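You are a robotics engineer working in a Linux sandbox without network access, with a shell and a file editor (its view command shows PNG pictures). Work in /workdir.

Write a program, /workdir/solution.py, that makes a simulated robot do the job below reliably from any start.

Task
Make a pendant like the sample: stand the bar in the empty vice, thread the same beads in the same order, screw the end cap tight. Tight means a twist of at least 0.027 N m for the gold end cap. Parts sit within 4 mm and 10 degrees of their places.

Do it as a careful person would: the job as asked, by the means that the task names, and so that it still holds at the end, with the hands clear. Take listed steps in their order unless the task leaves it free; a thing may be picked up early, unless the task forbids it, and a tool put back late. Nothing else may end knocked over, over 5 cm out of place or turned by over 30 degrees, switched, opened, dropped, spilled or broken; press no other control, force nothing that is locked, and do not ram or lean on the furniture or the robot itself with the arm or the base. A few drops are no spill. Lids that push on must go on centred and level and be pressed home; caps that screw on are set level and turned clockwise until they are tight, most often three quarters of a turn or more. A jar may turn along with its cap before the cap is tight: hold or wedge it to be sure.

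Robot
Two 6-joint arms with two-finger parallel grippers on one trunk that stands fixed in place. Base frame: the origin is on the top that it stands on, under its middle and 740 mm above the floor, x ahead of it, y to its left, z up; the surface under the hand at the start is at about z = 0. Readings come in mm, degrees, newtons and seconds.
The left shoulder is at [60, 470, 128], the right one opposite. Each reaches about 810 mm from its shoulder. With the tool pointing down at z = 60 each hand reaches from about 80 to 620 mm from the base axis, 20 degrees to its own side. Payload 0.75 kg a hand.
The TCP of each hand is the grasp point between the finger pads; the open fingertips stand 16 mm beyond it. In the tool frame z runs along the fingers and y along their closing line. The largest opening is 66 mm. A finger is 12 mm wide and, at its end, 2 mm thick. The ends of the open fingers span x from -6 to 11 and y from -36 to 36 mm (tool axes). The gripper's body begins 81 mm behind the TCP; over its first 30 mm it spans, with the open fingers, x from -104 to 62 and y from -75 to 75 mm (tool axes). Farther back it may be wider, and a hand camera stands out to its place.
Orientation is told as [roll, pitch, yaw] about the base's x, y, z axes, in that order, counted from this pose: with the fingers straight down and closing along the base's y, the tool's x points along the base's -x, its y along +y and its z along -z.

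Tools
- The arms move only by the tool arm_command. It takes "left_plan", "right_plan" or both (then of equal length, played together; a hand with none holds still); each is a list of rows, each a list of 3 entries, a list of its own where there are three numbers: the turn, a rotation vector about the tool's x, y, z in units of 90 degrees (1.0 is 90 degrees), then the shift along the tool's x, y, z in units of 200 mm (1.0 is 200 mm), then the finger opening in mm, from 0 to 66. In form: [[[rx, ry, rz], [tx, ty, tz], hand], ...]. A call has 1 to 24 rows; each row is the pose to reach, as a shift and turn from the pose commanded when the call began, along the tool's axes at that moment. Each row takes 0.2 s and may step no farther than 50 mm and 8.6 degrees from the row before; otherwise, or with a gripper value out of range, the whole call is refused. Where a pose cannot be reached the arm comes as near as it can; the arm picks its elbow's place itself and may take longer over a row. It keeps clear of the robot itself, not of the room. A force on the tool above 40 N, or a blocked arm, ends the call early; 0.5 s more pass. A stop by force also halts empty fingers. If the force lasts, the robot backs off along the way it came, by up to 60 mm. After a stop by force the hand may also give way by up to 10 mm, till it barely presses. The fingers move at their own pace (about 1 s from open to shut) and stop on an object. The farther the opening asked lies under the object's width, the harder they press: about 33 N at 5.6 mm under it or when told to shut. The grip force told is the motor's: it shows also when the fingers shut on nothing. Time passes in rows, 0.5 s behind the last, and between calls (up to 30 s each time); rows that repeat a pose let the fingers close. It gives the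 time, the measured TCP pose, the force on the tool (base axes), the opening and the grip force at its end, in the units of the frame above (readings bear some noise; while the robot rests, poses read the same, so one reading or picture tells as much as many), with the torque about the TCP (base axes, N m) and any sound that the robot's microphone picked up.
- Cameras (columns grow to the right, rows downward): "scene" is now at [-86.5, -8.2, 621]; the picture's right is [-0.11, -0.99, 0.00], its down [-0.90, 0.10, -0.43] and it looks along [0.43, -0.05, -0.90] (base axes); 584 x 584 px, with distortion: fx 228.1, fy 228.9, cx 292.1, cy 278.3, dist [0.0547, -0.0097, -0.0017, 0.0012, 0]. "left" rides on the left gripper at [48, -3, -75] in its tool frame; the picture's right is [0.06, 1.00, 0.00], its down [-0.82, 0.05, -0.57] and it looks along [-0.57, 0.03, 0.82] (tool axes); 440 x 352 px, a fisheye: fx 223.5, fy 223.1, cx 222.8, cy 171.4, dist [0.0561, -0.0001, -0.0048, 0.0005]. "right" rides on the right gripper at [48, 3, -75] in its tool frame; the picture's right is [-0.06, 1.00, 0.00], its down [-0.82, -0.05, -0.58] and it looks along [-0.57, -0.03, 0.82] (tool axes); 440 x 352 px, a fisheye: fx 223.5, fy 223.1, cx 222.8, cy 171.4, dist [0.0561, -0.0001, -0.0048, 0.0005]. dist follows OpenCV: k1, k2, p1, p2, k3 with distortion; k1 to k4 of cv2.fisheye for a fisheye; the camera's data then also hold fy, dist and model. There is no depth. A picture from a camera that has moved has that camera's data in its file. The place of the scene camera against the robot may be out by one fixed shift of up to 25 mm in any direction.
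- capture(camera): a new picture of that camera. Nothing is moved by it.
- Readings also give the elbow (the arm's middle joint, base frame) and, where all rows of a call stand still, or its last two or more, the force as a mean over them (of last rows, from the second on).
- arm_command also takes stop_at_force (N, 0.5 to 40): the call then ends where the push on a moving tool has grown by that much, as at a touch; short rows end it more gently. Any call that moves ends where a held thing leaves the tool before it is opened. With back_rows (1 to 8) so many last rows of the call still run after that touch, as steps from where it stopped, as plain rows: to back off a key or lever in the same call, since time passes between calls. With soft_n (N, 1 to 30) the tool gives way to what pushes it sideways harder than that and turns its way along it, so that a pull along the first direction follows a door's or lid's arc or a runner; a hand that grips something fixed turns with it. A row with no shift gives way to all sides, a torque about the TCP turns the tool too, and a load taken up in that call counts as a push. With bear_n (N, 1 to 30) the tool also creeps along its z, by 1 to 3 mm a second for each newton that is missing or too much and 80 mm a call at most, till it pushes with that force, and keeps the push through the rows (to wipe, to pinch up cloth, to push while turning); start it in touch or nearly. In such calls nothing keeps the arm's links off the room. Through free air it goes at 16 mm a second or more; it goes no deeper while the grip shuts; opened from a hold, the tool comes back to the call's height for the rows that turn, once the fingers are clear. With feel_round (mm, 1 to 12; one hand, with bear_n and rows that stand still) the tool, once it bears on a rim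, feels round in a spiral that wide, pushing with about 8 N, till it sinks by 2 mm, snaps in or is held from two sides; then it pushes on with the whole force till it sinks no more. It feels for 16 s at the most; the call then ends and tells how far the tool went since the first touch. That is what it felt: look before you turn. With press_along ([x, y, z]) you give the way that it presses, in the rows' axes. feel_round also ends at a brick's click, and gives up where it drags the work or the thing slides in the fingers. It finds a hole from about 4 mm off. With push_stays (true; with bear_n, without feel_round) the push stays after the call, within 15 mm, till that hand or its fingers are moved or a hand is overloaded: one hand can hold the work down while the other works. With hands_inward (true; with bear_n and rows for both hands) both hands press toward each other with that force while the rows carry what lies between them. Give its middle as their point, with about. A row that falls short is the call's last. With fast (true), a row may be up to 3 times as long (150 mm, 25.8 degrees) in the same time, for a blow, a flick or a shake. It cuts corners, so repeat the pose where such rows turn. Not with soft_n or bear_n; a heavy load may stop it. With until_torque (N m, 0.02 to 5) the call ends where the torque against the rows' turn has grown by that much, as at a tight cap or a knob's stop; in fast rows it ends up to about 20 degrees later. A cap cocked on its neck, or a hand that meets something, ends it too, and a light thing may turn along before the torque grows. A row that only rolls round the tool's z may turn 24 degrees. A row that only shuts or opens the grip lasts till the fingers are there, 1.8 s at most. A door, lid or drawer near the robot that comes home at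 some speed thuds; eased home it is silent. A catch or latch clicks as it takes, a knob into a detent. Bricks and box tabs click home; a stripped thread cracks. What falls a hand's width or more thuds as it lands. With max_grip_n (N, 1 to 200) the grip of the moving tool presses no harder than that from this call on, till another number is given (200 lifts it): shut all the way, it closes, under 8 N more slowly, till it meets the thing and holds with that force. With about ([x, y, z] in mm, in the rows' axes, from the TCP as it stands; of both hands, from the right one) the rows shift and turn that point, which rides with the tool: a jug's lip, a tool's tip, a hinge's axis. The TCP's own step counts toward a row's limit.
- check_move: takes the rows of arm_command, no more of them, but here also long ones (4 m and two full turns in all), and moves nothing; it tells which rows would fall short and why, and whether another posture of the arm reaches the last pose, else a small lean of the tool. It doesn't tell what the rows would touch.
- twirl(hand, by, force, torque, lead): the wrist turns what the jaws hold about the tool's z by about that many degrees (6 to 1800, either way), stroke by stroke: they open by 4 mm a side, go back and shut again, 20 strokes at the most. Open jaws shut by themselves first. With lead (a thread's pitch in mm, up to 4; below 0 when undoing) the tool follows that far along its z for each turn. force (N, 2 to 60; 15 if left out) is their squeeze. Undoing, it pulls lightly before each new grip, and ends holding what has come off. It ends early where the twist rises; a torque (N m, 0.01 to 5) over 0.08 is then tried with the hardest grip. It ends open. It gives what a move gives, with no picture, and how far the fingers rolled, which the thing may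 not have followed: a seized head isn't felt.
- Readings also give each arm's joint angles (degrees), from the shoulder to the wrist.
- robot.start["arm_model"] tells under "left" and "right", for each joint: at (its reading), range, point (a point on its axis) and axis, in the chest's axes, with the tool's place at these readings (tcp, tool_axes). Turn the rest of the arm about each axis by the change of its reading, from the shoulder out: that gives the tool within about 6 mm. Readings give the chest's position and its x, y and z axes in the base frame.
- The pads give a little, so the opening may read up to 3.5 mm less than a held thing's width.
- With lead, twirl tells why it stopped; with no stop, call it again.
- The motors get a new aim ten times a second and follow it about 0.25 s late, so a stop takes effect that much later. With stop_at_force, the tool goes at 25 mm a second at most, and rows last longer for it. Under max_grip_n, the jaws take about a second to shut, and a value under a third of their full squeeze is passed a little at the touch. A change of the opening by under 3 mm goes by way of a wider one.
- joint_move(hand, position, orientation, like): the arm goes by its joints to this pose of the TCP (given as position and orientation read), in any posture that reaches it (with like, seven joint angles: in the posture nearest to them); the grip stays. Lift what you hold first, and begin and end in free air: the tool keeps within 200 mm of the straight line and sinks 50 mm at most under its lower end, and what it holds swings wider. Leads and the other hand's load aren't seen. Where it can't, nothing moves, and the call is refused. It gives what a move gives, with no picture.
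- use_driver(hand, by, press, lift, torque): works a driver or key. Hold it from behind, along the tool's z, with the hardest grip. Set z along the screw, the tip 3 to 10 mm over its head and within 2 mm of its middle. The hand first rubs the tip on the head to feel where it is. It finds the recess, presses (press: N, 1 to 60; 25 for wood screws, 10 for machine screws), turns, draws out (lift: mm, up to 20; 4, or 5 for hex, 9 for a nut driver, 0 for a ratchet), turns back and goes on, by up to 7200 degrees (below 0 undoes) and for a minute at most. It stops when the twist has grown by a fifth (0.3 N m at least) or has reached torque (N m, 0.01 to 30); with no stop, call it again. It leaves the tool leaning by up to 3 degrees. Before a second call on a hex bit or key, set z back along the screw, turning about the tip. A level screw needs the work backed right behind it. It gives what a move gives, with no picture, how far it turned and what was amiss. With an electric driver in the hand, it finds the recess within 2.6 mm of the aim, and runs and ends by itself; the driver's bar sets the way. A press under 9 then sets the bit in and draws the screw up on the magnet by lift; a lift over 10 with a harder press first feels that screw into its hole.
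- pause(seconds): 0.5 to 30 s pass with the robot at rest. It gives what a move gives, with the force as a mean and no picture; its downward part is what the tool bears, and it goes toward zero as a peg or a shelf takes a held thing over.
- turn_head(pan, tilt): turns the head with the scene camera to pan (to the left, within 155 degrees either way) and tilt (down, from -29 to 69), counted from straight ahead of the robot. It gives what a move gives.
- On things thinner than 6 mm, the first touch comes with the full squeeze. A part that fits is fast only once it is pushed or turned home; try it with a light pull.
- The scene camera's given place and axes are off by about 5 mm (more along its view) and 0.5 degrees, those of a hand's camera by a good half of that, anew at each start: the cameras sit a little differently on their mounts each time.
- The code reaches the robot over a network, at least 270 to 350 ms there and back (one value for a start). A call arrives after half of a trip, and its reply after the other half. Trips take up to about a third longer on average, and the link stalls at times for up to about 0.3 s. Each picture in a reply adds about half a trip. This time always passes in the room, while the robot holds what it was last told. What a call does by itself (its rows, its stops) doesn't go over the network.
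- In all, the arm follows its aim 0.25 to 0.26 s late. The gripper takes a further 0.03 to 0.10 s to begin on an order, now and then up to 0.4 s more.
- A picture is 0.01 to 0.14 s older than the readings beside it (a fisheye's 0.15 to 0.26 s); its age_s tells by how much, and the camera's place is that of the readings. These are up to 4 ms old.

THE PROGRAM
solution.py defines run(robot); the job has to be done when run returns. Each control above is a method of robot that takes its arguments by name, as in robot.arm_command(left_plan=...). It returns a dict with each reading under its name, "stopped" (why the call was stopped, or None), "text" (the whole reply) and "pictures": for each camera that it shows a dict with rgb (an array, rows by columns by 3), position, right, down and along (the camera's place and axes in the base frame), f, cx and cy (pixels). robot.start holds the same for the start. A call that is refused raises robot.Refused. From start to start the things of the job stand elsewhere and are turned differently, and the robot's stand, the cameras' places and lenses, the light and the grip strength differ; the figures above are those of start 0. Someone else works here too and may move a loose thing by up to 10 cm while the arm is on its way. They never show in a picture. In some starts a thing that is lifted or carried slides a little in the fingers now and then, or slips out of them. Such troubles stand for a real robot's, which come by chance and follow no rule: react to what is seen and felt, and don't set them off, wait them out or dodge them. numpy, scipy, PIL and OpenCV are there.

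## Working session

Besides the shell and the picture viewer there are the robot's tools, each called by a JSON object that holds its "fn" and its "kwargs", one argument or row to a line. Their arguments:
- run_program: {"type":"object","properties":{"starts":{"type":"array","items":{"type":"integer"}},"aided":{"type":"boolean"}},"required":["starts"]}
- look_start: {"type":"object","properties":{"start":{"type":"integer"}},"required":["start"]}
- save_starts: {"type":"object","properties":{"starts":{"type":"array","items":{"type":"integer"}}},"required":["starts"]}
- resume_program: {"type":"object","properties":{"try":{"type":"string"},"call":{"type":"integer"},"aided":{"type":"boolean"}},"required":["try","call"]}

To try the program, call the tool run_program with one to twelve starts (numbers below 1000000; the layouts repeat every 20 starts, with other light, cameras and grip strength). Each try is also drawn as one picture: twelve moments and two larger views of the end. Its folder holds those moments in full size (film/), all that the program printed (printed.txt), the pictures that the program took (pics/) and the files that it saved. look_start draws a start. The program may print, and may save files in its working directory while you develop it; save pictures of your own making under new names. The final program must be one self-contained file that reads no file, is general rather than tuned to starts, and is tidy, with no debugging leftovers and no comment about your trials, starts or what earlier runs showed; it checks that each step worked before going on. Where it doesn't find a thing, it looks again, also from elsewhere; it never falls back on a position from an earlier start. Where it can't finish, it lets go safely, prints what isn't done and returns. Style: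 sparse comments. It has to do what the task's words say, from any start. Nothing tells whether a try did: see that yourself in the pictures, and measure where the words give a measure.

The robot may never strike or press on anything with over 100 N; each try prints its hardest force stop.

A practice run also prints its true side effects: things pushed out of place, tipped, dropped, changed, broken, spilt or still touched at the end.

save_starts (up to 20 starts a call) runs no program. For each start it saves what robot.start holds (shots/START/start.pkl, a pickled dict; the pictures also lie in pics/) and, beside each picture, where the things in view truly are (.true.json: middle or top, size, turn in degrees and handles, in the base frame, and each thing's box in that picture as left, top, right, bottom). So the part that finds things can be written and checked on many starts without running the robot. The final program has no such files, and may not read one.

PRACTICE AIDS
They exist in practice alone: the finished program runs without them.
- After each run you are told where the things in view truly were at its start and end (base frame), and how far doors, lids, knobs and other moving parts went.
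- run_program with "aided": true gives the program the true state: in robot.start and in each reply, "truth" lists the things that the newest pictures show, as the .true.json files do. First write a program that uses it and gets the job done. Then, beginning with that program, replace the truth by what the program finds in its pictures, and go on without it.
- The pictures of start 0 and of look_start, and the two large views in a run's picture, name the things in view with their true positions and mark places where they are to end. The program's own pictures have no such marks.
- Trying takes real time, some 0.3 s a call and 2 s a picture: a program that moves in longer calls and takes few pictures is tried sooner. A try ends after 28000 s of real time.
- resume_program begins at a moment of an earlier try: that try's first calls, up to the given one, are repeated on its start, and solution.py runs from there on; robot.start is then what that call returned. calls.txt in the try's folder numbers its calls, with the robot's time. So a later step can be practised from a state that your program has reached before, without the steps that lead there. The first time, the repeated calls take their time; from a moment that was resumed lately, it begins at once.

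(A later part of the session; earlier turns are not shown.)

```bash
cd /workdir; cat src/a_core.py src/b_arm.py
```

```text
"""Make a bead pendant like the sample: bar into the vice, beads onto the bar, cap screwed tight.

Lengths are in mm and angles in degrees, in the robot's base frame unless said otherwise.
"""
from itertools import product

import cv2
import numpy as np
from scipy import ndimage
from scipy.optimize import least_squares
from scipy.spatial.transform import Rotation

UP = np.array([0.0, 0.0, 1.0])
TOOL_DOWN = np.diag([-1.0, 1.0, -1.0])


class Trouble(Exception):
    """A step that did not work and cannot be made good."""


class Mishap(Trouble):
    """Something went wrong that a new attempt may make good."""


# ---------------------------------------------------------------- geometry

def rot_y(deg):
    c, s = np.cos(np.radians(deg)), np.sin(np.radians(deg))
    return np.array([[c, 0, s], [0, 1, 0], [-s, 0, c]])


def rot_z(deg):
    c, s = np.cos(np.radians(deg)), np.sin(np.radians(deg))
    return np.array([[c, -s, 0], [s, c, 0], [0, 0, 1]])


def from_rotvec(deg):
    return cv2.Rodrigues(np.radians(np.asarray(deg, float)))[0]


def to_rotvec(R):
    return Rotation.from_matrix(R).as_rotvec(degrees=True)


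def wrap(deg, period=360.0):
    return (deg + period / 2) % period - period / 2


def norm(v):
    return np.linalg.norm(v, axis=-1)


def unit(v):
    return v / np.maximum(norm(v), 1e-9)[..., None]


def heading(v):
    return np.degrees(np.arctan2(v[1], v[0]))


def flat_dir(deg):
    return rot_z(deg)[:, 0]


def at_height(p, z):
    return np.array([p[0], p[1], z], float)


def tool_axes(yaw, lean=0.0):
    """Fingers down, the camera looking towards `yaw`; with `lean` the tips swing that way too."""
    return rot_z(yaw) @ rot_y(-lean) @ TOOL_DOWN


def yaw_of(R):
    return heading(R[:, 1]) - 90


def lean_of(R):
    return np.degrees(np.arctan2(-R[2, 0], -R[2, 2]))


# ---------------------------------------------------------------- pictures

class View:
    """A picture together with the place and axes of its camera."""

    def __init__(self, picture):
        self.rgb = np.asarray(picture["rgb"])
        self.focal = np.array([picture["f"], picture.get("fy", picture["f"])], float)
        self.middle = np.array([picture["cx"], picture["cy"]], float)
        self.dist = np.array(picture.get("dist", np.zeros(5)), float)
        self.fisheye = picture.get("model") == "fisheye"
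        self.pos = np.array(picture["position"], float)
        u, _, vt = np.linalg.svd(np.array([picture["right"], picture["down"], picture["along"]]).T)
        self.R = u @ vt

    def pixel(self, local):
        k = self.dist
        if self.fisheye:
            r = np.maximum(np.hypot(local[..., 0], local[..., 1]), 1e-9)
            t = np.arctan2(r, local[..., 2])
            s = t * t
            xy = local[..., :2] * (t * (1 + s * (k[0] + s * (k[1] + s * (k[2] + s * k[3])))) / r)[..., None]
        else:
            x, y = np.moveaxis(local[..., :2] / np.maximum(local[..., 2:], 1e-3), -1, 0)
            s = np.minimum(x * x + y * y, 4.0)
            g = 1 + s * (k[0] + s * (k[1] + s * k[4]))
            xy = np.stack([x * g + 2 * k[2] * x * y + k[3] * (s + 2 * x * x),
                           y * g + 2 * k[3] * x * y + k[2] * (s + 2 * y * y)], -1)
        return xy * self.focal + self.middle

    def project(self, points):
        return self.pixel((np.asarray(points, float) - self.pos) @ self.R)

    def ray(self, uv):
        uv = np.asarray(uv, float)
        guess = (uv - self.middle) / self.focal
        for _ in range(12):
            if self.fisheye:
                t = np.maximum(norm(guess), 1e-9)[..., None]
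                local = np.concatenate([guess * np.sin(t) / t, np.cos(t)], -1)
            else:
                local = unit(np.concatenate([guess, np.ones_like(guess[..., :1])], -1))
            guess = guess + 0.85 * (uv - self.pixel(local)) / self.focal
        return local @ self.R.T

    def hit(self, uv, z):
        d = self.ray(uv)
        return self.pos + d * ((z - self.pos[2]) / np.minimum(d[..., 2], -1e-3))[..., None]

    def px_per_mm(self, point):
        return self.focal[0] / norm(np.asarray(point) - self.pos)

    def inside(self, uv, margin=0):
        h, w = self.rgb.shape[:2]
        return ((uv[..., 0] >= margin) & (uv[..., 0] <= w - 1 - margin)
                & (uv[..., 1] >= margin) & (uv[..., 1] <= h - 1 - margin))


def sample(image, uv):
    """Bilinear values of a float32 image at any array of pixels."""
    flat = np.asarray(uv, np.float32).reshape(-1, 2)
    pad = np.zeros((-len(flat) % 1024, 2), np.float32)
    grid = np.concatenate([flat, pad]).reshape(-1, 1024, 2)
    out = cv2.remap(image, grid, None, cv2.INTER_LINEAR, borderMode=cv2.BORDER_REPLICATE)
    return out.reshape(-1, *image.shape[2:])[:len(flat)].reshape(uv.shape[:-1] + image.shape[2:])


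def find_edges(image, uv, normal, reach, sign=0):
    """Offsets along the normals to the strongest steps in the image, and their strengths.

    With a sign, only steps that rise (1) or fall (-1) along the normal count.
    """
    t = np.arange(-reach - 1.5, reach + 1.51, 0.25)
    values = sample(image, uv[:, None] + t[None, :, None] * normal[:, None])
    step = values[:, 4:] - values[:, :-4]
    if step.ndim == 3:
        step = norm(step)
    else:
        sign = np.reshape(sign, (-1, 1))
        step = np.where(sign, np.maximum(step * sign, 0), np.abs(step))
    t = t[2:-2]
    best = (step * (np.abs(t) <= reach) * (1 - 0.3 * np.abs(t) / reach)).argmax(1)
    peak = step[np.arange(len(uv)), best]
    weight = np.maximum(step - 0.6 * peak[:, None], 0) * (np.abs(t[None] - t[best][:, None]) < 1.8)
    return (weight * t).sum(1) / (weight.sum(1) + 1e-9), peak


def fit_outline(image, outline, x0, reaches, spread, sign=0, faint=0.0):
    """Fit parameters so that outline(x) -> (pixels, normals, valid) lies on edges of the image.

    Returns the parameters and the share of the valid points that met an edge.
    """
    x0 = np.array(x0, float)
    x, share = x0.copy(), 0.0
    for reach in reaches:
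        uv, normal, valid = outline(x)
        offset, strength = find_edges(image, uv, normal, reach, sign)
        use = valid & (strength > faint)
        if use.sum() < len(x) + 3:
            return x, 0.0
        target = uv + normal * offset[:, None]

        def misfit(y):
            return np.r_[((outline(y)[0] - target) * normal).sum(1)[use], (y - x0) / spread * 0.3]

        fit = least_squares(misfit, x, loss="cauchy", f_scale=max(0.35, reach / 8), max_nfev=12)
        x = fit.x
        share = (np.abs(fit.fun[:use.sum()]) < 0.6).sum() / valid.sum()
    return x, share


def outline_of(view, points, tangents, shift=0.0):
    """Pixels and unit normals (to the left of the tangents, seen from the camera) of 3D edge points."""
    uv = view.project(points + shift)
    d = unit(view.project(points + shift + 0.01 * unit(tangents)) - uv)
    return uv, np.stack([d[..., 1], -d[..., 0]], -1)


def along_edges(edges, count):
    """Points and tangents spread over straight edges, leaving out their ends."""
    t = np.linspace(0.12, 0.88, count)[:, None]
    points = np.concatenate([a + t * (b - a) for a, b in edges])
    return points, np.repeat([b - a for a, b in edges], count, axis=0)


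# ---------------------------------------------------------------- arms

TIP_Z = 16.0
TIPS = np.array([0.0, 0.0, TIP_Z])
LEAST_BEND = 18.0
OPEN = 66.0
WRIST_LIMIT, ROLL_LIMIT = 121.0, 165.0
# Edges of a finger's end in the tool frame, y counted from the pad.
FINGER_EDGES = np.array([[[12.3, 11.3, -3.3], [8.6, 1.9, 15.9]],
                         [[8.6, -0.1, 15.9], [-1.1, -0.1, 15.9]],
                         [[-1.1, -0.1, 15.9], [-11.8, 3.0, -13.3]]])
FRICTION = np.array([0.24, 0.55, 0.5, 0.1, 0.12, 0.3])
SAG = np.array([0.0, 1.15, 0.6, 0.2, 0.0, 0.0])
SHOULDER_STIFFNESS = 143000.0


class Arm:
    """One arm: its kinematics, the errors of its readings, its moves and its camera.

    Poses handed in and out are true ones; the robot's own numbers are called read or aimed.
    """

    def __init__(self, robot, side):
        self.robot, self.side = robot, side
        model = robot.start["arm_model"][side]
        joint = np.array(model["point"], float)
        self.shoulder = joint[1] + robot.start["chest position"]
        self.upper, self.fore = norm(joint[3] - joint[1]), norm(joint[5] - joint[3])
        self.hand = norm(np.array(model["tcp"]) - joint[5])
        self.offsets = np.zeros(6)
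        self.flex = np.zeros(6)
        self.white = np.ones(3)
        self.opening = OPEN
        self.read(robot.start)
        self.aim = self.forward(self.q)
        self.lag = np.zeros(6)
        first = View(robot.start["pictures"][side])
        p, R = self.forward(self.q)
        self.cam_pos = R.T @ (first.pos - p)
        self.cam_R = self.told_cam_R = R.T @ first.R

    # kinematics

    def forward(self, q):
        plane = rot_z(q[0])
        fore = plane @ rot_y(q[1] + q[2])
        R = fore @ rot_z(q[3]) @ rot_y(q[4]) @ rot_z(q[5])
        wrist = self.shoulder + self.upper * (plane @ rot_y(q[1]))[:, 2] + self.fore * fore[:, 2]
        return wrist + self.hand * R[:, 2], R

    def inverse(self, p, R):
        d = p - self.hand * R[:, 2] - self.shoulder
        a, b, c = self.upper, self.fore, norm(d)
        bend = np.arccos(np.clip((c * c - a * a - b * b) / (2 * a * b), -1, 1))
        lift = np.arctan2(np.hypot(d[0], d[1]), d[2]) - np.arctan2(b * np.sin(bend), a + b * np.cos(bend))
        arm = [heading(d), np.degrees(lift), np.degrees(bend)]
        W = (rot_z(arm[0]) @ rot_y(arm[1] + arm[2])).T @ R
        wrist = [np.arctan2(W[1, 2], W[0, 2]), np.arccos(np.clip(W[2, 2], -1, 1)), np.arctan2(W[2, 1], -W[2, 0])]
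        return np.r_[arm, np.degrees(wrist)]

    def loads(self, q):
        """How much the hand's weight bears on each joint, near 1 at most."""
        p, R = self.forward(q)
        plane = rot_z(q[0])
        mass = p - 120 * R[:, 2] - 20 * R[:, 0]
        wrist = p - self.hand * R[:, 2]
        elbow = self.shoulder + self.upper * (plane @ rot_y(q[1]))[:, 2]
        fore = plane @ rot_y(q[1] + q[2])
        joints = [(self.shoulder, plane[:, 1], 600), (elbow, plane[:, 1], 300),
                  (wrist, fore[:, 2], 100), (wrist, (fore @ rot_z(q[3]))[:, 1], 100)]
        return np.array([0] + [(axis[1] * (mass - at)[0] - axis[0] * (mass - at)[1]) / arm
                               for at, axis, arm in joints] + [0])

    def true_pose(self, q):
        return self.forward(q + self.offsets + self.flex * self.loads(q))

    def joints_for(self, p, R):
        q = self.inverse(p, R) - self.offsets
        return q - self.flex * self.loads(q)

    def can_reach(self, p, R, bend=LEAST_BEND):
        q = self.joints_for(p, R)
        return bool(bend < q[2] < 158 and -80 < q[1] < 78 and abs(q[3]) < 100 and 12 < q[4] < WRIST_LIMIT
                    and abs(q[5]) < ROLL_LIMIT)

    def within_reach(self, p, R):
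        """The pose itself or, where it lies too far out, the same fingertips with the hand leaning."""
        tips = p + R @ TIPS
        axis = unit(np.cross(tips - self.shoulder, UP))
        for lean in np.arange(0, 45, 0.5):
            turned = from_rotvec(axis * lean) @ R
            q = self.joints_for(tips - turned @ TIPS, turned)
            if q[2] > LEAST_BEND and q[4] < WRIST_LIMIT + 2:
                break
        return tips - turned @ TIPS, turned

    # readings

    def read(self, reply):
        self.reply = reply
        R = Rotation.from_euler("xyz", reply[self.side + "_orientation"], degrees=True).as_matrix() @ TOOL_DOWN
        self.q = self.inverse(np.array(reply[self.side + "_position"], float), R)
        self.width = reply[self.side + "_width"]

    @property
    def pose(self):
        return self.true_pose(self.q)

    def point(self, local):
        p, R = self.pose
        return p + R @ local

    def look(self):
        view = View(self.robot.capture(camera=self.side)["pictures"][self.side])
        view.arm, view.q, view.width = self, self.q.copy(), self.width
        return self.place_view(view)

    def place_view(self, view):
        view.tool = p, R = self.true_pose(view.q)
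        view.pos, view.R = p + R @ self.cam_pos, R @ self.cam_R
        return view

    def find_own_fingers(self, views):
        """Correct the camera's place on the hand by where the open fingertips show."""
        found = []
        for view in views:
            p, R = view.tool
            edges = []
            for side in (-1, 1):
                ends = (FINGER_EDGES + [0, view.width / 2, 0]) * [1, side, 1]
                edges += list(ends if side < 0 else ends[:, ::-1])
            points, tangents = along_edges(edges, 10)

            def outline(x):
                uv, normal = outline_of(view, p + (points - x) @ R.T, tangents @ R.T)
                return uv, normal, np.ones(len(uv), bool)

            grey = cv2.GaussianBlur(view.rgb.astype(np.float32).mean(2), (0, 0), 0.6)
            shift, share = fit_outline(grey, outline, np.zeros(3), (24, 14, 8, 4, 3, 3), 8.0, sign=1)
            if share > 0.8:
                found.append(shift)
        if found:
            self.cam_pos = self.cam_pos + np.median(found, axis=0)
        return len(found)

    # moves

    def send(self, aims, opening=None, **options):
        """Play joint aims as rows."""
        self.opening = self.opening if opening is None else float(opening)
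        poses = [self.forward(q) for q in aims]
        for i in range(0, len(poses), 24):
            p0, R0 = self.aim
            rows = [[(to_rotvec(R0.T @ R) / 90).tolist(), (R0.T @ (p - p0) / 200).tolist(), self.opening]
                    for p, R in poses[i:i + 24]]
            reply = self.robot.arm_command(**{self.side + "_plan": rows}, **options)
            self.read(reply)
            self.aim = poses[i:i + 24][-1]
            if reply["stopped"] or "out of reach" in reply["text"]:
                self.regain_aim()
                if reply["stopped"]:
                    raise Mishap(reply["stopped"])
                break

    def regain_aim(self):
        """Rows are relative; a joint move is the only order that names an absolute pose."""
        p, R = self.forward(self.q - self.sag(self.q))
        angles = Rotation.from_matrix(R @ TOOL_DOWN).as_euler("xyz", degrees=True)
        self.read(self.robot.joint_move(hand=self.side, position=p.tolist(), orientation=angles.tolist(),
                                        like=self.reply[self.side + "_joint angles"]))
        self.aim, self.lag = (p, R), np.zeros(6)

    def sag(self, q):
        return SAG * self.loads(q)

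    def line(self, p, R, step, start=None):
        """True poses along a straight line; the roll takes the way that its joint allows."""
        p0, R0 = self.pose if start is None else start
        q0, q1 = self.inverse(p0, R0), self.inverse(p, R)
        turn = wrap(q1[0] - q0[0]) - (q1[5] - q0[5])
        rest = to_rotvec(R0.T @ rot_z(-turn) @ R)
        if norm(rest) > 60:
            spin = to_rotvec(R @ R0.T)[2]
            turn += wrap(spin - turn)
            rest = to_rotvec(R0.T @ rot_z(-turn) @ R)
        n = int(max(1, np.ceil(norm(p - p0) / step), np.ceil((abs(turn) + norm(rest)) / 6.5)))
        return [(p0 + t * (p - p0), rot_z(t * turn) @ R0 @ from_rotvec(t * rest)) for t in np.arange(1, n + 1) / n]

    def follow(self, poses, opening=None, hold=1, **options):
        """Go through true poses, aiming each joint ahead by its friction and sag."""
        aims, last = [], self.q
        for pose in poses:
            q = self.joints_for(*self.within_reach(*pose))
            self.lag = np.clip(self.lag + 4 * (q - last), -FRICTION, FRICTION)
            aims.append(q + self.lag - self.sag(q))
            last = q
        self.send(aims + aims[-1:] * hold, opening, **options)

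    def move(self, p, R=None, opening=None, step=25.0, **options):
        self.follow(self.line(np.asarray(p, float), self.pose[1] if R is None else R, step), opening, **options)

    def swung(self, local, z):
        """The joint readings at which the shoulder alone has brought the tool's point `local` to height z."""
        q, shoulder = self.q.copy(), np.eye(6)[1]
        for _ in range(3):
            here, there = (p[2] + R[2] @ local for p, R in map(self.true_pose, (q, q + shoulder)))
            q += shoulder * (z - here) / (there - here)
        return q

    def resting_aim(self):
        """The present aim without the lead that would let the big joints creep."""
        aim = self.inverse(*self.aim) - self.lag * [1, 1, 1, 0, 0, 0]
        self.lag[:3] = 0
        return aim

    def steer(self, point, local, tolerance=0.5):
        """Aim the tool's point `local` at `point` with the wrist, which has the least friction.

        A difference in height is left to the shoulder.
        """
        for _ in range(6):
            q = self.swung(local, point[2])
            here, *nudged = [(p + R @ local)[:2] for p, R in map(self.true_pose, q + np.eye(6)[[0, 3, 4]] * [[0], [1], [1]])]
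            if norm(point[:2] - here) < tolerance:
                break
            aim = self.resting_aim()
            aim[3:5] += 0.7 * np.linalg.solve((nudged - here).T, point[:2] - here)
            self.send([aim])

    def swing(self, local, z):
        """Raise or lower the tool's point `local` by the shoulder alone, the other joints held by their friction."""
        aim, q = self.resting_aim(), self.swung(local, z)
        self.lag[1] = np.sign(q[1] - self.q[1]) * FRICTION[1]
        turn = np.eye(6)[1] * ((q + self.lag - self.sag(q))[1] - aim[1])
        steps = int(np.ceil(abs(turn[1]) / 0.3))
        self.send([aim + turn * min(1, k / steps) for k in range(1, steps + 2)])

    def give(self, local):
        """How far a swing must be aimed past what the tool's point `local` rests on for each newton of push."""
        return norm((self.point(local) - self.shoulder)[:2]) ** 2 / SHOULDER_STIFFNESS

    def ease_down(self, local, z):
        """Lower the tool's point `local` past z, or till a light push takes it no farther."""
        stride, heights = np.clip(4.5 * self.give(local), 1.3, 7), [np.inf, np.inf, self.point(local)[2]]
        while heights[-1] > z and heights[-3] - heights[-1] > 0.4 * stride:
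            self.swing(local, max(heights[-1] - stride, z - 4))
            heights.append(self.point(local)[2])

    def touch(self, local, expected, lowest):
        """Lower the tool's point `local` till it stops following: at about the expected height, or for long."""
        z, heights = self.point(local)[2], [np.inf] * 8
        while heights[-1] > lowest:
            z = min(z, heights[-1]) - 1.2
            self.swing(local, z)
            heights.append(self.point(local)[2])
            stalled = heights[-4] - heights[-1] < 1.3 if heights[-1] < expected + 3 else heights[-9] - heights[-1] < 3
            if stalled or heights[-1] - z > max(1.8, 12 * self.give(local)):
                break

    def grip(self, opening, **options):
        self.send([self.resting_aim()] * 2, opening, **options)

    def roll(self, by):
        """Turn the last joint alone. Returns the torque read against a clockwise turn."""
        aim, steps = self.resting_aim(), int(np.ceil(abs(by) / 20 + 1e-6))
        self.send([aim + np.eye(6)[5] * by * k / steps for k in range(1, steps + 1)])
        return -self.forward(self.q)[1][:, 2] @ self.reply[self.side + "_wrist_torque"]
```

```bash
cd /workdir; cat src/c_see.py src/d_survey.py
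```

```text
# ---------------------------------------------------------------- seeing

BOARD_SIZE = np.array([380.0, 160.0])
BOARD_Z = 12.0
BOARD_RIM = 2.8
AREA = np.array([[-60.0, -480.0], [600.0, 480.0]])
# Radius and height of each kind of small part.
DRUM, SPACER, CAP = (7.0, 11.0), (5.5, 8.0), (6.0, 13.0)
HOLE = 2.1
# Hue and least saturation of each colour; what is paler is silver.
HUES = {"orange": (19, 0.33), "gold": (42, 0.32), "green": (117, 0.15), "teal": (182, 0.17), "blue": (232, 0.2),
        "purple": (265, 0.17), "pink": (335, 0.1)}
# Hue and saturation on a bead's side, where light from the table falls.
SIDE_HUES = {"orange": (21, 0.78), "gold": (40, 0.78), "green": (102, 0.4), "teal": (164, 0.42), "blue": (242, 0.35),
             "purple": (297, 0.33), "pink": (357, 0.27), "silver": (45, 0.05)}
FINGER_SOLIDS = [[(8.6, 0, 16), (8.6, 2, 16), (-1.1, 0, 16), (-1.1, 2, 16), (18.4, 27, -35), (18.4, 5, -35),
                  (-20, 27, -35), (-20, 5, -35)],
                 [(18.4, 27, -35), (18.4, 5, -35), (-20, 27, -35), (-20, 5, -35), (32, 28, -58), (32, 5, -58),
                  (-31, 28, -62), (-31, 6, -62)]]


def shape_of(kind):
    return {"silver": SPACER, "gold": CAP}.get(kind, DRUM)


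def resting_height(kind, axis):
    """How high a part's middle is over what it rests on."""
    radius, height = shape_of(kind)
    return height / 2 * abs(axis[2]) + radius * norm(axis[:2])


def to_lab(rgb):
    return cv2.cvtColor(np.ascontiguousarray(rgb, np.float32) / 255, cv2.COLOR_RGB2LAB)


def free_pixels(view):
    """The part of a picture that neither the fingers nor the lens's rim cover."""
    if not hasattr(view, "free"):
        h, w = view.rgb.shape[:2]
        view.free = np.ones((h, w), np.uint8)
        if view.fisheye:
            p, R = view.tool
            t = np.linspace(0, 1, 7)[:, None, None, None]
            for side in (-1, 1):
                for solid in FINGER_SOLIDS:
                    corners = (np.array(solid, float) + [0, view.width / 2, 0]) * [1, side, 1]
                    dense = (corners[:, None] * t + corners[None] * (1 - t)).reshape(-1, 3)
                    hull = cv2.convexHull(view.project(p + dense @ R.T).round().astype(np.int32))
                    cv2.fillConvexPoly(view.free, hull, 0)
            v, u = np.indices((h, w))
            view.free[(np.hypot(u - view.middle[0], v - view.middle[1]) > 245) | (v > h - 40)] = 0
        view.free = view.free.astype(np.float32)
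    return view.free


class Plan:
    """A picture redrawn from straight above, on a level plane."""

    def __init__(self, view, z, low=AREA[0], high=AREA[1], cell=1.0):
        self.low, self.cell, self.z = np.array(low, float), cell, z
        x, y = np.meshgrid(np.arange(low[0], high[0], cell), np.arange(low[1], high[1], cell), indexing="ij")
        self.points = np.stack([x, y, np.full_like(x, z)], -1).astype(np.float32)
        uv = view.project(self.points).astype(np.float32)
        self.rgb = cv2.remap(view.rgb, uv, None, cv2.INTER_LINEAR, borderMode=cv2.BORDER_REPLICATE)
        ray = unit(self.points - view.pos.astype(np.float32))
        self.slant = np.degrees(np.arccos(np.clip(-ray[..., 2], -1, 1)))
        self.valid = (cv2.remap(free_pixels(view), uv, None, cv2.INTER_LINEAR) > 0.99) & (ray @ view.R[:, 2] > 0.2)

    def place(self, row, col):
        return np.r_[self.low + self.cell * np.array([row, col]), self.z]


def peaks(score, least, spacing):
    top = ndimage.maximum_filter(score, spacing)
    rows, cols = np.nonzero((score == top) & (score > least))
    order = np.argsort(-score[rows, cols])
    return list(zip(rows[order], cols[order]))


def colour_name(rgb):
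    hue, saturation, _ = cv2.cvtColor(np.float32(rgb / (np.max(rgb) + 1e-6))[None, None], cv2.COLOR_RGB2HSV)[0, 0]
    name = min(HUES, key=lambda n: abs(wrap(HUES[n][0] - hue)))
    return name if saturation > HUES[name][1] else "silver"


def side_colours(rgb):
    """For each of some colours, the number of the nearest entry in SIDE_HUES."""
    hue, saturation, _ = cv2.cvtColor(np.float32(rgb / 255)[None], cv2.COLOR_RGB2HSV)[0].T
    known = np.array([s * np.exp(1j * np.radians(h)) for h, s in SIDE_HUES.values()])
    return np.abs((saturation * np.exp(1j * np.radians(hue)))[:, None] - known).argmin(1)


def small_things(view, around=None, span=150.0):
    """Bead-sized spots that differ from all that lies around them: (pixel, colour, contrast)."""
    middle = view.pos[:2] if around is None else np.asarray(around)[:2]
    span = 1.2 * view.pos[2] if around is None else span
    low, high = np.maximum(middle - span, AREA[0]), np.minimum(middle + span, AREA[1])
    if (high - low).min() < 40:
        return []
    plan = Plan(view, BOARD_Z, low, high)
    lab = to_lab(plan.rgb)
    light = lab[..., 0]
    detail = np.sqrt(cv2.GaussianBlur((light - cv2.GaussianBlur(light, (0, 0), 2.5)) ** 2, (0, 0), 2.5))
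    feature = np.dstack([cv2.GaussianBlur(lab, (0, 0), 2.5) * np.float32([0.7, 1, 1]), 4 * detail])
    h, w = light.shape
    padded = cv2.copyMakeBorder(feature, 20, 20, 20, 20, cv2.BORDER_REPLICATE)
    score = np.full((h, w), np.inf, np.float32)
    for angle in np.radians(np.arange(0, 360, 15)):
        i, j = 20 + int(round(15 * np.cos(angle))), 20 + int(round(15 * np.sin(angle)))
        score = np.minimum(score, ((padded[i:i + h, j:j + w] - feature) ** 2).sum(2))
    clear = cv2.erode(plan.valid.astype(np.uint8), np.ones((19, 19), np.uint8)) > 0
    score = cv2.GaussianBlur(np.sqrt(score), (0, 0), 2) * (clear & (plan.slant < 52))
    found = []
    for row, col in peaks(score, 6.0, 17):
        if not clear[max(row - 1, 0):row + 2, max(col - 1, 0):col + 2].all():
            continue
        patch = plan.rgb[max(row - 4, 0):row + 5, max(col - 4, 0):col + 5].reshape(-1, 3)
        found.append((view.project(plan.place(row, col)), np.median(patch, axis=0), float(score[row, col])))
    return found


def circle(axis):
    """Unit vectors all round an axis."""
    a, t = unit(np.cross(axis, [0.6, 0.7, 0.4])), np.radians(np.arange(0, 360, 10))[:, None]
    return a * np.cos(t) + np.cross(axis, a) * np.sin(t)


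def silhouette(view, points, count):
    """Evenly spaced pixels and outward normals on the outline of a convex body."""
    hull = cv2.convexHull(np.float32(view.project(points)))[:, 0]
    hull = np.r_[hull, hull[:1]]
    way = np.r_[0, np.cumsum(norm(np.diff(hull, axis=0)))]
    uv = np.stack([np.interp(np.arange(count) / count * way[-1], way, side) for side in hull.T], -1)
    along = unit(np.roll(uv, -1, axis=0) - np.roll(uv, 1, axis=0))
    return uv, np.c_[along[:, 1], -along[:, 0]]


def part_outline(view, middle, kind, axis=UP):
    radius, height = shape_of(kind)
    rings = {"silver": [(0, 0.88), (0.1, 0.95), (0.9, 0.95), (1, 0.88)],
             "gold": [(0, 0.97), (0.6, 1), (0.8, 0.87), (0.93, 0.55), (1, 0.1)]}.get(
        kind, [(0, 0.84), (0.2, 0.95), (0.5, 1), (0.8, 0.95), (1, 0.84)])
    return silhouette(view, np.concatenate([middle + axis * (h - 0.5) * height + circle(axis) * r * radius for h, r in rings]), 40)


def centre_part(view, guess, kind):
    """Pixel of a standing part's middle, from its silhouette, and how well the silhouette fits."""
    uv, normal = part_outline(view, guess, kind)
    middle = view.project(guess)
    image = cv2.GaussianBlur(to_lab(view.rgb), (0, 0), 0.6) * np.float32([0.6, 1, 1])
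    reach = 2.0 + 2.0 * view.px_per_mm(guess)

    def outline(x):
        moved = middle + (uv - middle) * (1 + x[2] / 100) + x[:2]
        return moved, normal, view.inside(moved, 2) & (sample(free_pixels(view), moved + 2 * normal) > 0.5)

    x, share = fit_outline(image, outline, [0, 0, 0], (reach, 0.6 * reach, 2.0), np.array([8, 8, 1.5]), faint=1.5)
    return middle + x[:2], share * outline(x)[2].mean()


def slopes(view, uv):
    """Products of the picture's gradients (xx, xy, yy) at some pixels; zero on the fingers."""
    if not hasattr(view, "slopes"):
        lab = cv2.GaussianBlur(to_lab(view.rgb), (0, 0), 0.5)
        gx, gy = cv2.Scharr(lab, -1, 1, 0) / 64, cv2.Scharr(lab, -1, 0, 1) / 64
        hidden = cv2.erode(free_pixels(view), np.ones((3, 3)), borderValue=0)[..., None]
        view.slopes = np.dstack([(gx * gx).sum(2), (gx * gy).sum(2), (gy * gy).sum(2)]) * hidden
    return np.moveaxis(sample(view.slopes, uv), -1, 0)


def edge_score(view, uv, normal):
    """How clearly the picture has an edge across each normal, whatever its sign."""
    xx, xy, yy = slopes(view, uv)
    across = np.maximum(xx * normal[..., 0] ** 2 + 2 * xy * normal[..., 0] * normal[..., 1] + yy * normal[..., 1] ** 2, 0)
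    return np.log((1 + across) / (1 + 2 * np.maximum(xx + yy - across, 0) + 0.02 * across))


def rim_score(view, uv, outward):
    """How much busier the picture is on an outline than just outside it; this suits glittering metal."""
    on, outside = (np.sqrt(slopes(view, at)[::2].sum(0)) for at in (uv, uv + 2.2 * outward))
    return np.log((1 + on) / (1 + outside))


def grid(reach, step, heights=(0.0,)):
    x, y = (np.arange(-round(r / s), round(r / s) + 1) * s for r, s in np.broadcast(reach * np.ones(2), step))
    return np.stack(np.meshgrid(x, y, heights, indexing="ij"), -1).reshape(-1, 3)


def climb(score, start, reach, step, heights=(0.0,)):
    """The point near `start` at which score(points) is highest, and that score."""
    for points in (grid(reach, step, heights), grid(step, step / 4)):
        scores = score(start + points)
        start = start + points[scores.argmax()]
    return start, float(scores.max())


def top_colour(views, part):
    """The name of the colour that most of a part's visible face has."""
    colours = []
    for view in views:
        uv, _ = part_outline(view, part.middle, part.kind, part.axis)
        uv = uv.mean(0) + (uv - uv.mean(0)) * np.array([0.3, 0.5, 0.7])[:, None, None]
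        seen = sample(free_pixels(view), uv) > 0.9
        colours += list(sample(view.rgb.astype(np.float32), uv)[seen] / view.arm.white)
    return colour_name(np.median(colours, axis=0)) if colours else None


def part_score(view, kind, middles, axis=UP, loose=False):
    """How well the silhouette of a part fits at each of some places close together; of a loose bead, the hole too."""
    middle = middles.mean(0)
    scale = (norm(middle - view.pos) / norm(middles - view.pos))[:, None, None]

    def placed(uv):
        return view.project(middles)[:, None] + (uv - view.project(middle)) * scale

    uv, normal = part_outline(view, middle, kind, axis)
    score = edge_score(view, placed(uv), normal).mean(1)
    facing = unit(view.pos - middle) @ axis
    if loose and kind != "gold" and abs(facing) > 0.3:
        uv, normal = silhouette(view, middle + np.sign(facing) * axis * shape_of(kind)[1] / 2 + HOLE * circle(axis), 16)
        score += 0.4 * np.maximum(edge_score(view, placed(uv), normal).mean(1), 0)
    return score


def find_part(views, kind, guess, reach, axis=UP, heights=(0.0,), loose=False):
    """The middle of a part near the guess, and how well it fits there."""
    return climb(lambda middles: np.mean([part_score(view, kind, middles, axis, loose) for view in views], 0),
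                 guess, reach, 0.5, heights)


def find_cap(view, guess):
    """The cap on top of the beads, whose rims look like its own: all within its outline must be yellow."""
    yellow = np.clip(to_lab(view.rgb)[..., 2] / 30, -1, 1)
    inner = np.concatenate([4 * circle(UP)[::3] + UP * height for height in (-5, 0)])

    def score(middles):
        return part_score(view, "gold", middles) + 2 * (sample(yellow, view.project(middles[:, None] + inner)).mean(1) - 1)

    return climb(score, guess, 7, 0.5)


# ---------------------------------------------------------------- survey

# For the right hand: place, yaw and lean. The left hand takes their mirror images.
SURVEY = [((360, -80, 210), 150, -20), ((300, -110, 185), 75, 0), ((240, -130, 210), 120, -20),
          ((200, -120, 210), 0, -20), ((240, -160, 210), -60, -20), ((120, -290, 210), 0, -20),
          ((210, -250, 185), 60, 0)]
PARK = ((260, -400, 270), 20, 0)
OFFSET_SPREAD = np.array([1.0, 1.5, 1.5, 2.5, 2.5, 2.5])
FLEX_SPREAD = np.array([0.01, 0.7, 0.7, 0.7, 0.7, 0.01])


def mirrored(arm, place, yaw, lean):
    sign = -1 if arm.side == "left" else 1
    return np.array(place, float) * [1, sign, 1], tool_axes(sign * yaw, lean)


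def calibrate(arms, landmarks, noise, board=None):
    """Fit the joints' errors so that all views agree on the landmarks and on the board's edges.

    A landmark is (point, spread of its height, [(view, pixel), ...]). Returns the fitted points.
    """
    rims = board.sights if board else []
    views = list({id(seen[0]): seen[0] for seen in rims + sum((seen for _, _, seen in landmarks), [])}.values())
    sights = [[(k, uv) for k, (_, _, seen) in enumerate(landmarks) for v, uv in seen if v is view] for view in views]
    sights = [(view, [k for k, _ in s], np.array([uv for _, uv in s])) for view, s in zip(views, sights) if s]
    start = np.array([point for point, _, _ in landmarks], float)
    spread = np.array([s for _, s, _ in landmarks])
    n = 15 * len(arms)
    placed = np.r_[board.middle[:2], board.yaw] if board else np.zeros(3)

    def apply(x):
        for arm, y in zip(arms, x[:n].reshape(-1, 15)):
            arm.offsets, arm.flex = y[:6] * OFFSET_SPREAD, y[6:12] * FLEX_SPREAD
            arm.cam_R = arm.told_cam_R @ from_rotvec(0.3 * y[12:])
        for view in views:
            view.arm.place_view(view)
        if board:
            board.middle, board.yaw = at_height(placed + x[n:n + 3], BOARD_Z), placed[2] + x[n + 2]
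        return start + x[n + 4:].reshape(-1, 3)

    def misfit(x):
        points = apply(x)
        pixels = np.concatenate([view.project(points[k]) - uv for view, k, uv in sights]) / noise
        pixels /= (1 + (pixels ** 2).sum(1, keepdims=True) / 6) ** 0.45
        edges = np.concatenate([[]] + [((view.project(board.place(local)) - uv) * normal).sum(1) + x[n + 3]
                                       for view, local, uv, normal in rims]) / (2 * noise)
        edges /= (1 + edges ** 2 / 2) ** 0.45
        return np.r_[pixels.ravel(), edges, x[:n], x[n + 6::3] / spread, x[n:] / 100]

    x = np.concatenate([np.r_[a.offsets / OFFSET_SPREAD, a.flex / FLEX_SPREAD,
                              to_rotvec(a.told_cam_R.T @ a.cam_R) / 0.3] for a in arms] + [np.zeros(4 + start.size)])
    return apply(least_squares(misfit, x, max_nfev=15, ftol=1e-3).x)


def coloured_landmarks(views):
    """For each colour, the spots of all views that lie near one another."""
    landmarks = []
    for kind in HUES:
        spots = [(view, view.hit(uv, BOARD_Z), score) for view in views for uv, rgb, score in view.spots
                 if colour_name(rgb / view.arm.white) == kind and score > 13]
        groups = []
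        for _, seed, _ in spots:
            near = {}
            for view, point, _ in sorted(spots, key=lambda s: -norm(s[1] - seed)):
                if norm(point - seed) < 45:
                    near[id(view)] = view, point
            groups.append(list(near.values()))
        best = max(groups, key=len, default=[])
        if len(best) >= 3:
            landmarks.append((np.median([p for _, p in best], axis=0), 6.0, [(v, v.project(p)) for v, p in best]))
    return landmarks


def mosaic(views, z=BOARD_Z, cell=2.0):
    """Median over the views, from above, of log brightness, yellowness and redness against the table's."""
    layers = []
    for view in views:
        plan = Plan(view, z, cell=cell)
        r, g, b = np.moveaxis(np.log(plan.rgb.astype(np.float32) + 8), -1, 0)
        layer = np.dstack([(r + g + b) / 3, r - b, r - g])
        valid = plan.valid & (plan.slant < 55)
        wood = valid & (layer[..., 1] >= np.percentile(layer[valid, 1], 50))
        layer -= np.median(layer[wood], axis=0)
        layer[~valid] = np.inf
        layers.append(layer)
    layers = np.sort(layers, axis=0)
    count = np.isfinite(layers).sum(0)
    picks = [np.take_along_axis(layers, np.maximum(k, 0)[None], 0)[0] for k in ((count - 1) // 2, count // 2)]
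    plan.seen = count[..., 0]
    return np.where(count > 0, (picks[0] + picks[1]) / 2, 0).astype(np.float32), plan


def shape_kernel(plan, yaw, inside, outside, reach):
    """Mean over inside(x, y) less the mean over outside(x, y), for a shape turned by yaw."""
    t = np.arange(-int(reach / plan.cell), int(reach / plan.cell) + 1) * plan.cell
    x, y = np.moveaxis(np.stack(np.meshgrid(t, t, indexing="ij"), -1) @ rot_z(yaw)[:2, :2], -1, 0)
    a, b = inside(x, y), outside(x, y)
    return (a / a.sum() - b / b.sum()).astype(np.float32)


def best_match(image, plan, inside, outside, reach, yaws=(0,), allowed=1.0):
    best = (-np.inf,)
    for yaw in yaws:
        score = cv2.filter2D(image, -1, shape_kernel(plan, yaw, inside, outside, reach)) * allowed
        row, col = np.unravel_index(score.argmax(), score.shape)
        if score[row, col] > best[0]:
            best = float(score[row, col]), plan.place(row, col), float(yaw)
    return best


def box(length, width, least=-np.inf, most=0.0):
    return lambda x, y: (lambda d: (d > least) & (d <= most))(np.maximum(abs(x) - length / 2, abs(y) - width / 2))


def ring(inner, outer):
    return lambda x, y: (np.hypot(x, y) >= inner) & (np.hypot(x, y) <= outer)


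def clear_of_robot(points, margin=0.0):
    x, y = points[..., 0], points[..., 1]
    return (np.hypot(x, y) > 55 + margin) & (np.hypot(x - 60, abs(y) - 470) > 104 + margin) & (np.hypot(x, y) < 600)


def find_board(picture, plan):
    pale = np.clip(-picture[..., 1], 0, 0.5) * (picture[..., 0] > -0.5) * clear_of_robot(plan.points)
    shapes = box(*BOARD_SIZE, -24), box(*BOARD_SIZE, 0, 16), 235
    yaw = best_match(pale, plan, *shapes, np.arange(0, 180, 5))[2]
    return best_match(pale, plan, *shapes, yaw + np.arange(-3, 3.1, 0.5))


def find_sample(picture, plan):
    """The dark red foot of the sample's vice."""
    red = np.clip(picture[..., 2], 0, 0.3) * (picture[..., 0] < -0.3)
    return best_match(red, plan, ring(20, 29), ring(34, 42), 44, allowed=clear_of_robot(plan.points, 25))[1]


def find_vice(picture, plan, sample_place):
    """The dark grey foot of the other vice."""
    dark = np.clip(-picture[..., 0] - 0.35, 0, 0.6)
    allowed = clear_of_robot(plan.points, 25) & (norm((plan.points - sample_place)[..., :2]) > 45)
    return best_match(dark, plan, ring(21, 29), ring(33, 39), 40, allowed=allowed)[1]


def find_holder(picture, plan, board, avoid):
    """The wooden block on the board: the middle of its top and its heading."""
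    allowed = (board.beyond(plan.points) < -18) & np.all([norm((plan.points - p)[..., :2]) > 40 for p in avoid], axis=0)
    wooden = np.clip(picture[..., 1] + 0.35, 0, 0.5)
    _, place, yaw = best_match(wooden, plan, box(32, 20), box(32, 20, 5, 11), 32, np.arange(0, 180, 15), allowed)
    return np.r_[place[:2], HOLDER_TOP, yaw]


class Board:
    def __init__(self, middle, yaw):
        self.middle, self.yaw, self.sights = middle, yaw, []

    def place(self, local):
        return self.middle + local @ rot_z(self.yaw).T

    def beyond(self, points):
        """How far points lie outside the board's edge; negative on the board."""
        return (np.abs((points - self.middle) @ rot_z(self.yaw))[..., :2] - BOARD_SIZE / 2).max(-1)

    def outward(self, point):
        """The way off the board that is shortest from the point."""
        local = ((point - self.middle) @ rot_z(self.yaw))[:2]
        over = np.abs(local) - BOARD_SIZE / 2
        return unit(rot_z(self.yaw)[:, :2] @ (np.sign(local) * np.maximum(over, 1e-3 * (over == over.max()))))

    def top_near(self, point):
        """Points on the board's top and on its edge, about a point."""
        local, half = (point - self.middle) @ rot_z(self.yaw) + grid(40, 2.5), np.r_[BOARD_SIZE / 2, 0]
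        return self.place(np.unique(np.clip(local, -half, half), axis=0))

    def level(self, point):
        return BOARD_Z * float(self.beyond(point) < 0)

    def sight(self, views, reach):
        corners = np.array([[1, 1, 0], [-1, 1, 0], [-1, -1, 0], [1, -1, 0]]) * np.r_[BOARD_SIZE / 2 - BOARD_RIM, 0]
        local, tangents = along_edges(list(zip(corners, np.roll(corners, -1, axis=0))), 9)
        self.sights = []
        for view in views:
            uv, normal = outline_of(view, self.place(local), tangents @ rot_z(self.yaw).T)
            blue = cv2.GaussianBlur(view.rgb[..., 2].astype(np.float32), (0, 0), 0.6)
            offset, strength = find_edges(-to_lab(view.rgb)[..., 2] + 0.1 * blue, uv, normal, reach, sign=1)
            use = (strength > 3) & view.inside(uv, 6) & (norm(self.place(local) - view.pos) < 1.8 * view.pos[2])
            use &= np.all([sample(free_pixels(view), uv + k * normal) > 0.9 for k in (-6, 6)], axis=0)
            if use.any():
                self.sights.append((view, local[use], (uv + normal * offset[:, None])[use], normal[use]))

    def white(self, views):
        """The colour cast of a camera, from the board's top."""
        x, y = np.meshgrid(np.linspace(-170, 170, 18), np.linspace(-65, 65, 8))
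        points = self.place(np.c_[x.ravel(), y.ravel(), np.zeros(x.size)])
        colours = []
        for view in views:
            uv = view.project(points)
            seen = view.inside(uv, 4) & (sample(free_pixels(view), uv) > 0.9)
            colours += list(sample(view.rgb.astype(np.float32), uv)[seen])
        colours = np.array([c for c in colours if 60 < c.min() and c.max() < 250] + [np.ones(3)])
        return np.median(colours / colours.mean(1, keepdims=True), axis=0)


class Part:
    """A bead or the cap. Its axis is UP while it stands."""

    def __init__(self, kind, middle, strength=0.0, seen=()):
        self.kind, self.middle, self.strength, self.seen = kind, middle, strength, seen
        self.axis, self.evidence = UP, 0.0

    def stands(self):
        return self.axis[2] > 0.5


class Site:
    """All that is known of the table."""

    def __init__(self, arms):
        self.arms = arms
        self.views = []
        self.bar_in_vice = False

    def look_round(self, poses):
        for arm, other in (self.arms, self.arms[::-1]):
            other.move(*mirrored(other, *PARK), step=40)
            for pose in poses:
                arm.move(*mirrored(arm, *pose), step=40, hold=2)
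                self.views.append(arm.look())

    def survey(self):
        """Calibrate the arms and find all things. False if too few beads are in sight for that."""
        for arm in self.arms:
            arm.find_own_fingers([view for view in self.views if view.arm is arm][::2])
        for view in self.views:
            view.spots = small_things(view.arm.place_view(view))
        landmarks = coloured_landmarks(self.views)
        if len(landmarks) < 3:
            return False
        for noise in (6.0, 1.0):
            points = calibrate(self.arms, landmarks, noise)
            landmarks = [(at_height(p, BOARD_Z), spread, seen) for p, (_, spread, seen) in zip(points, landmarks)]
        self.board = Board(*find_board(*mosaic(self.views))[1:])
        for arm in self.arms:
            arm.white = self.board.white([view for view in self.views if view.arm is arm])
        for reach in (5.0, 2.5):
            self.find_things()
            self.board.sight(self.views, reach)
            landmarks = []
            for part in self.parts:
                fits = [(view, *centre_part(view, view.hit(uv, part.middle[2]), part.kind)) for view, uv in part.seen]
                seen = [(view, uv) for view, uv, share in fits if share > 0.6]
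                if part.strength > 70 and len(seen) > 1:
                    landmarks.append((part.middle, 0.5, seen))
            calibrate(self.arms, landmarks, 0.4, self.board)
        self.find_things()
        self.parts = [part for part in self.parts if part.strength > 40]
        self.vice = place_vice(self.views, self.board, self.vice[:3])[0]
        self.place_holder(self.views)
        self.sample = place_sample(self.views, self.sample)
        return True

    def place_holder(self, views):
        holder = find_holder(*mosaic(views), self.board, [self.vice[:3], self.sample])
        self.holder = fit_edges(nearest_views(views, holder[:3], 5), holder_edges, holder,
                                np.array([5, 5, 0.1, 15]), (6, 3, 1.5), blueness)[0]

    def find_things(self):
        picture, plan = mosaic(self.views)
        self.sample = find_sample(picture, plan)
        vice = find_vice(picture, plan, self.sample)
        self.vice, self.holder = np.r_[vice, 0, 0, 0], find_holder(picture, plan, self.board, [vice, self.sample])
        self.parts = self.gather_spots(self.views)

    def vice_tilted(self):
        return norm(self.vice[4:]) > 3

    def may_hold_part(self, point):
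        local = np.abs((point - self.holder[:3]) @ rot_z(self.holder[3]))
        return (norm(point[:2] - self.vice[:2]) > 33 and norm((point - self.sample)[:2]) > 35
                and (local[0] > 22 or local[1] > 16) and clear_of_robot(point, 3))

    def on_pendant(self, view, uv):
        rods = [at_height(place, z) for place in [self.sample] + [self.vice] * self.bar_in_vice for z in range(30, 120, 5)]
        return norm(np.cross(rods - view.pos, view.ray(uv))).min() < 8

    def gather_spots(self, views, least=2):
        """Small parts on which the views agree, the surest first."""
        spots = []
        for view in views:
            for uv, rgb, score in view.spots:
                for level in () if self.on_pendant(view, uv) else (0.0, BOARD_Z):
                    point = view.hit(uv, level + 5.5)
                    if self.board.beyond(point) * (1 if level else -1) < 4 and self.may_hold_part(point):
                        spots.append((point, view, uv, rgb / view.arm.white / (rgb.mean() + 1), score))
        parts = []
        while spots:
            points = np.array([s[0] for s in spots])
            apart = norm(points[:, None, :2] - points[:, :2]) + abs(points[:, None, 2] - points[:, 2])
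            votes = np.maximum(1 - (apart / 6) ** 4, 0) @ np.clip([s[4] - 5 for s in spots], 0, 20) * 1.25
            group = [s for s, d in zip(spots, apart[votes.argmax()]) if d < 5]
            if len(group) < least:
                break
            weights = [view.px_per_mm(point) ** 4 for point, view, *_ in group]
            kind = colour_name(np.average([s[3] for s in group], axis=0, weights=weights))
            middle = np.median([s[0] for s in group], axis=0)
            middle[2] += shape_of(kind)[1] / 2 - 5.5
            parts.append(Part(kind, middle, float(votes.max()), [(s[1], s[2]) for s in group]))
            spots = [s for s in spots if norm((s[0] - middle)[:2]) > 11 and not any(s[2] is g[2] for g in group)]
        return parts
```

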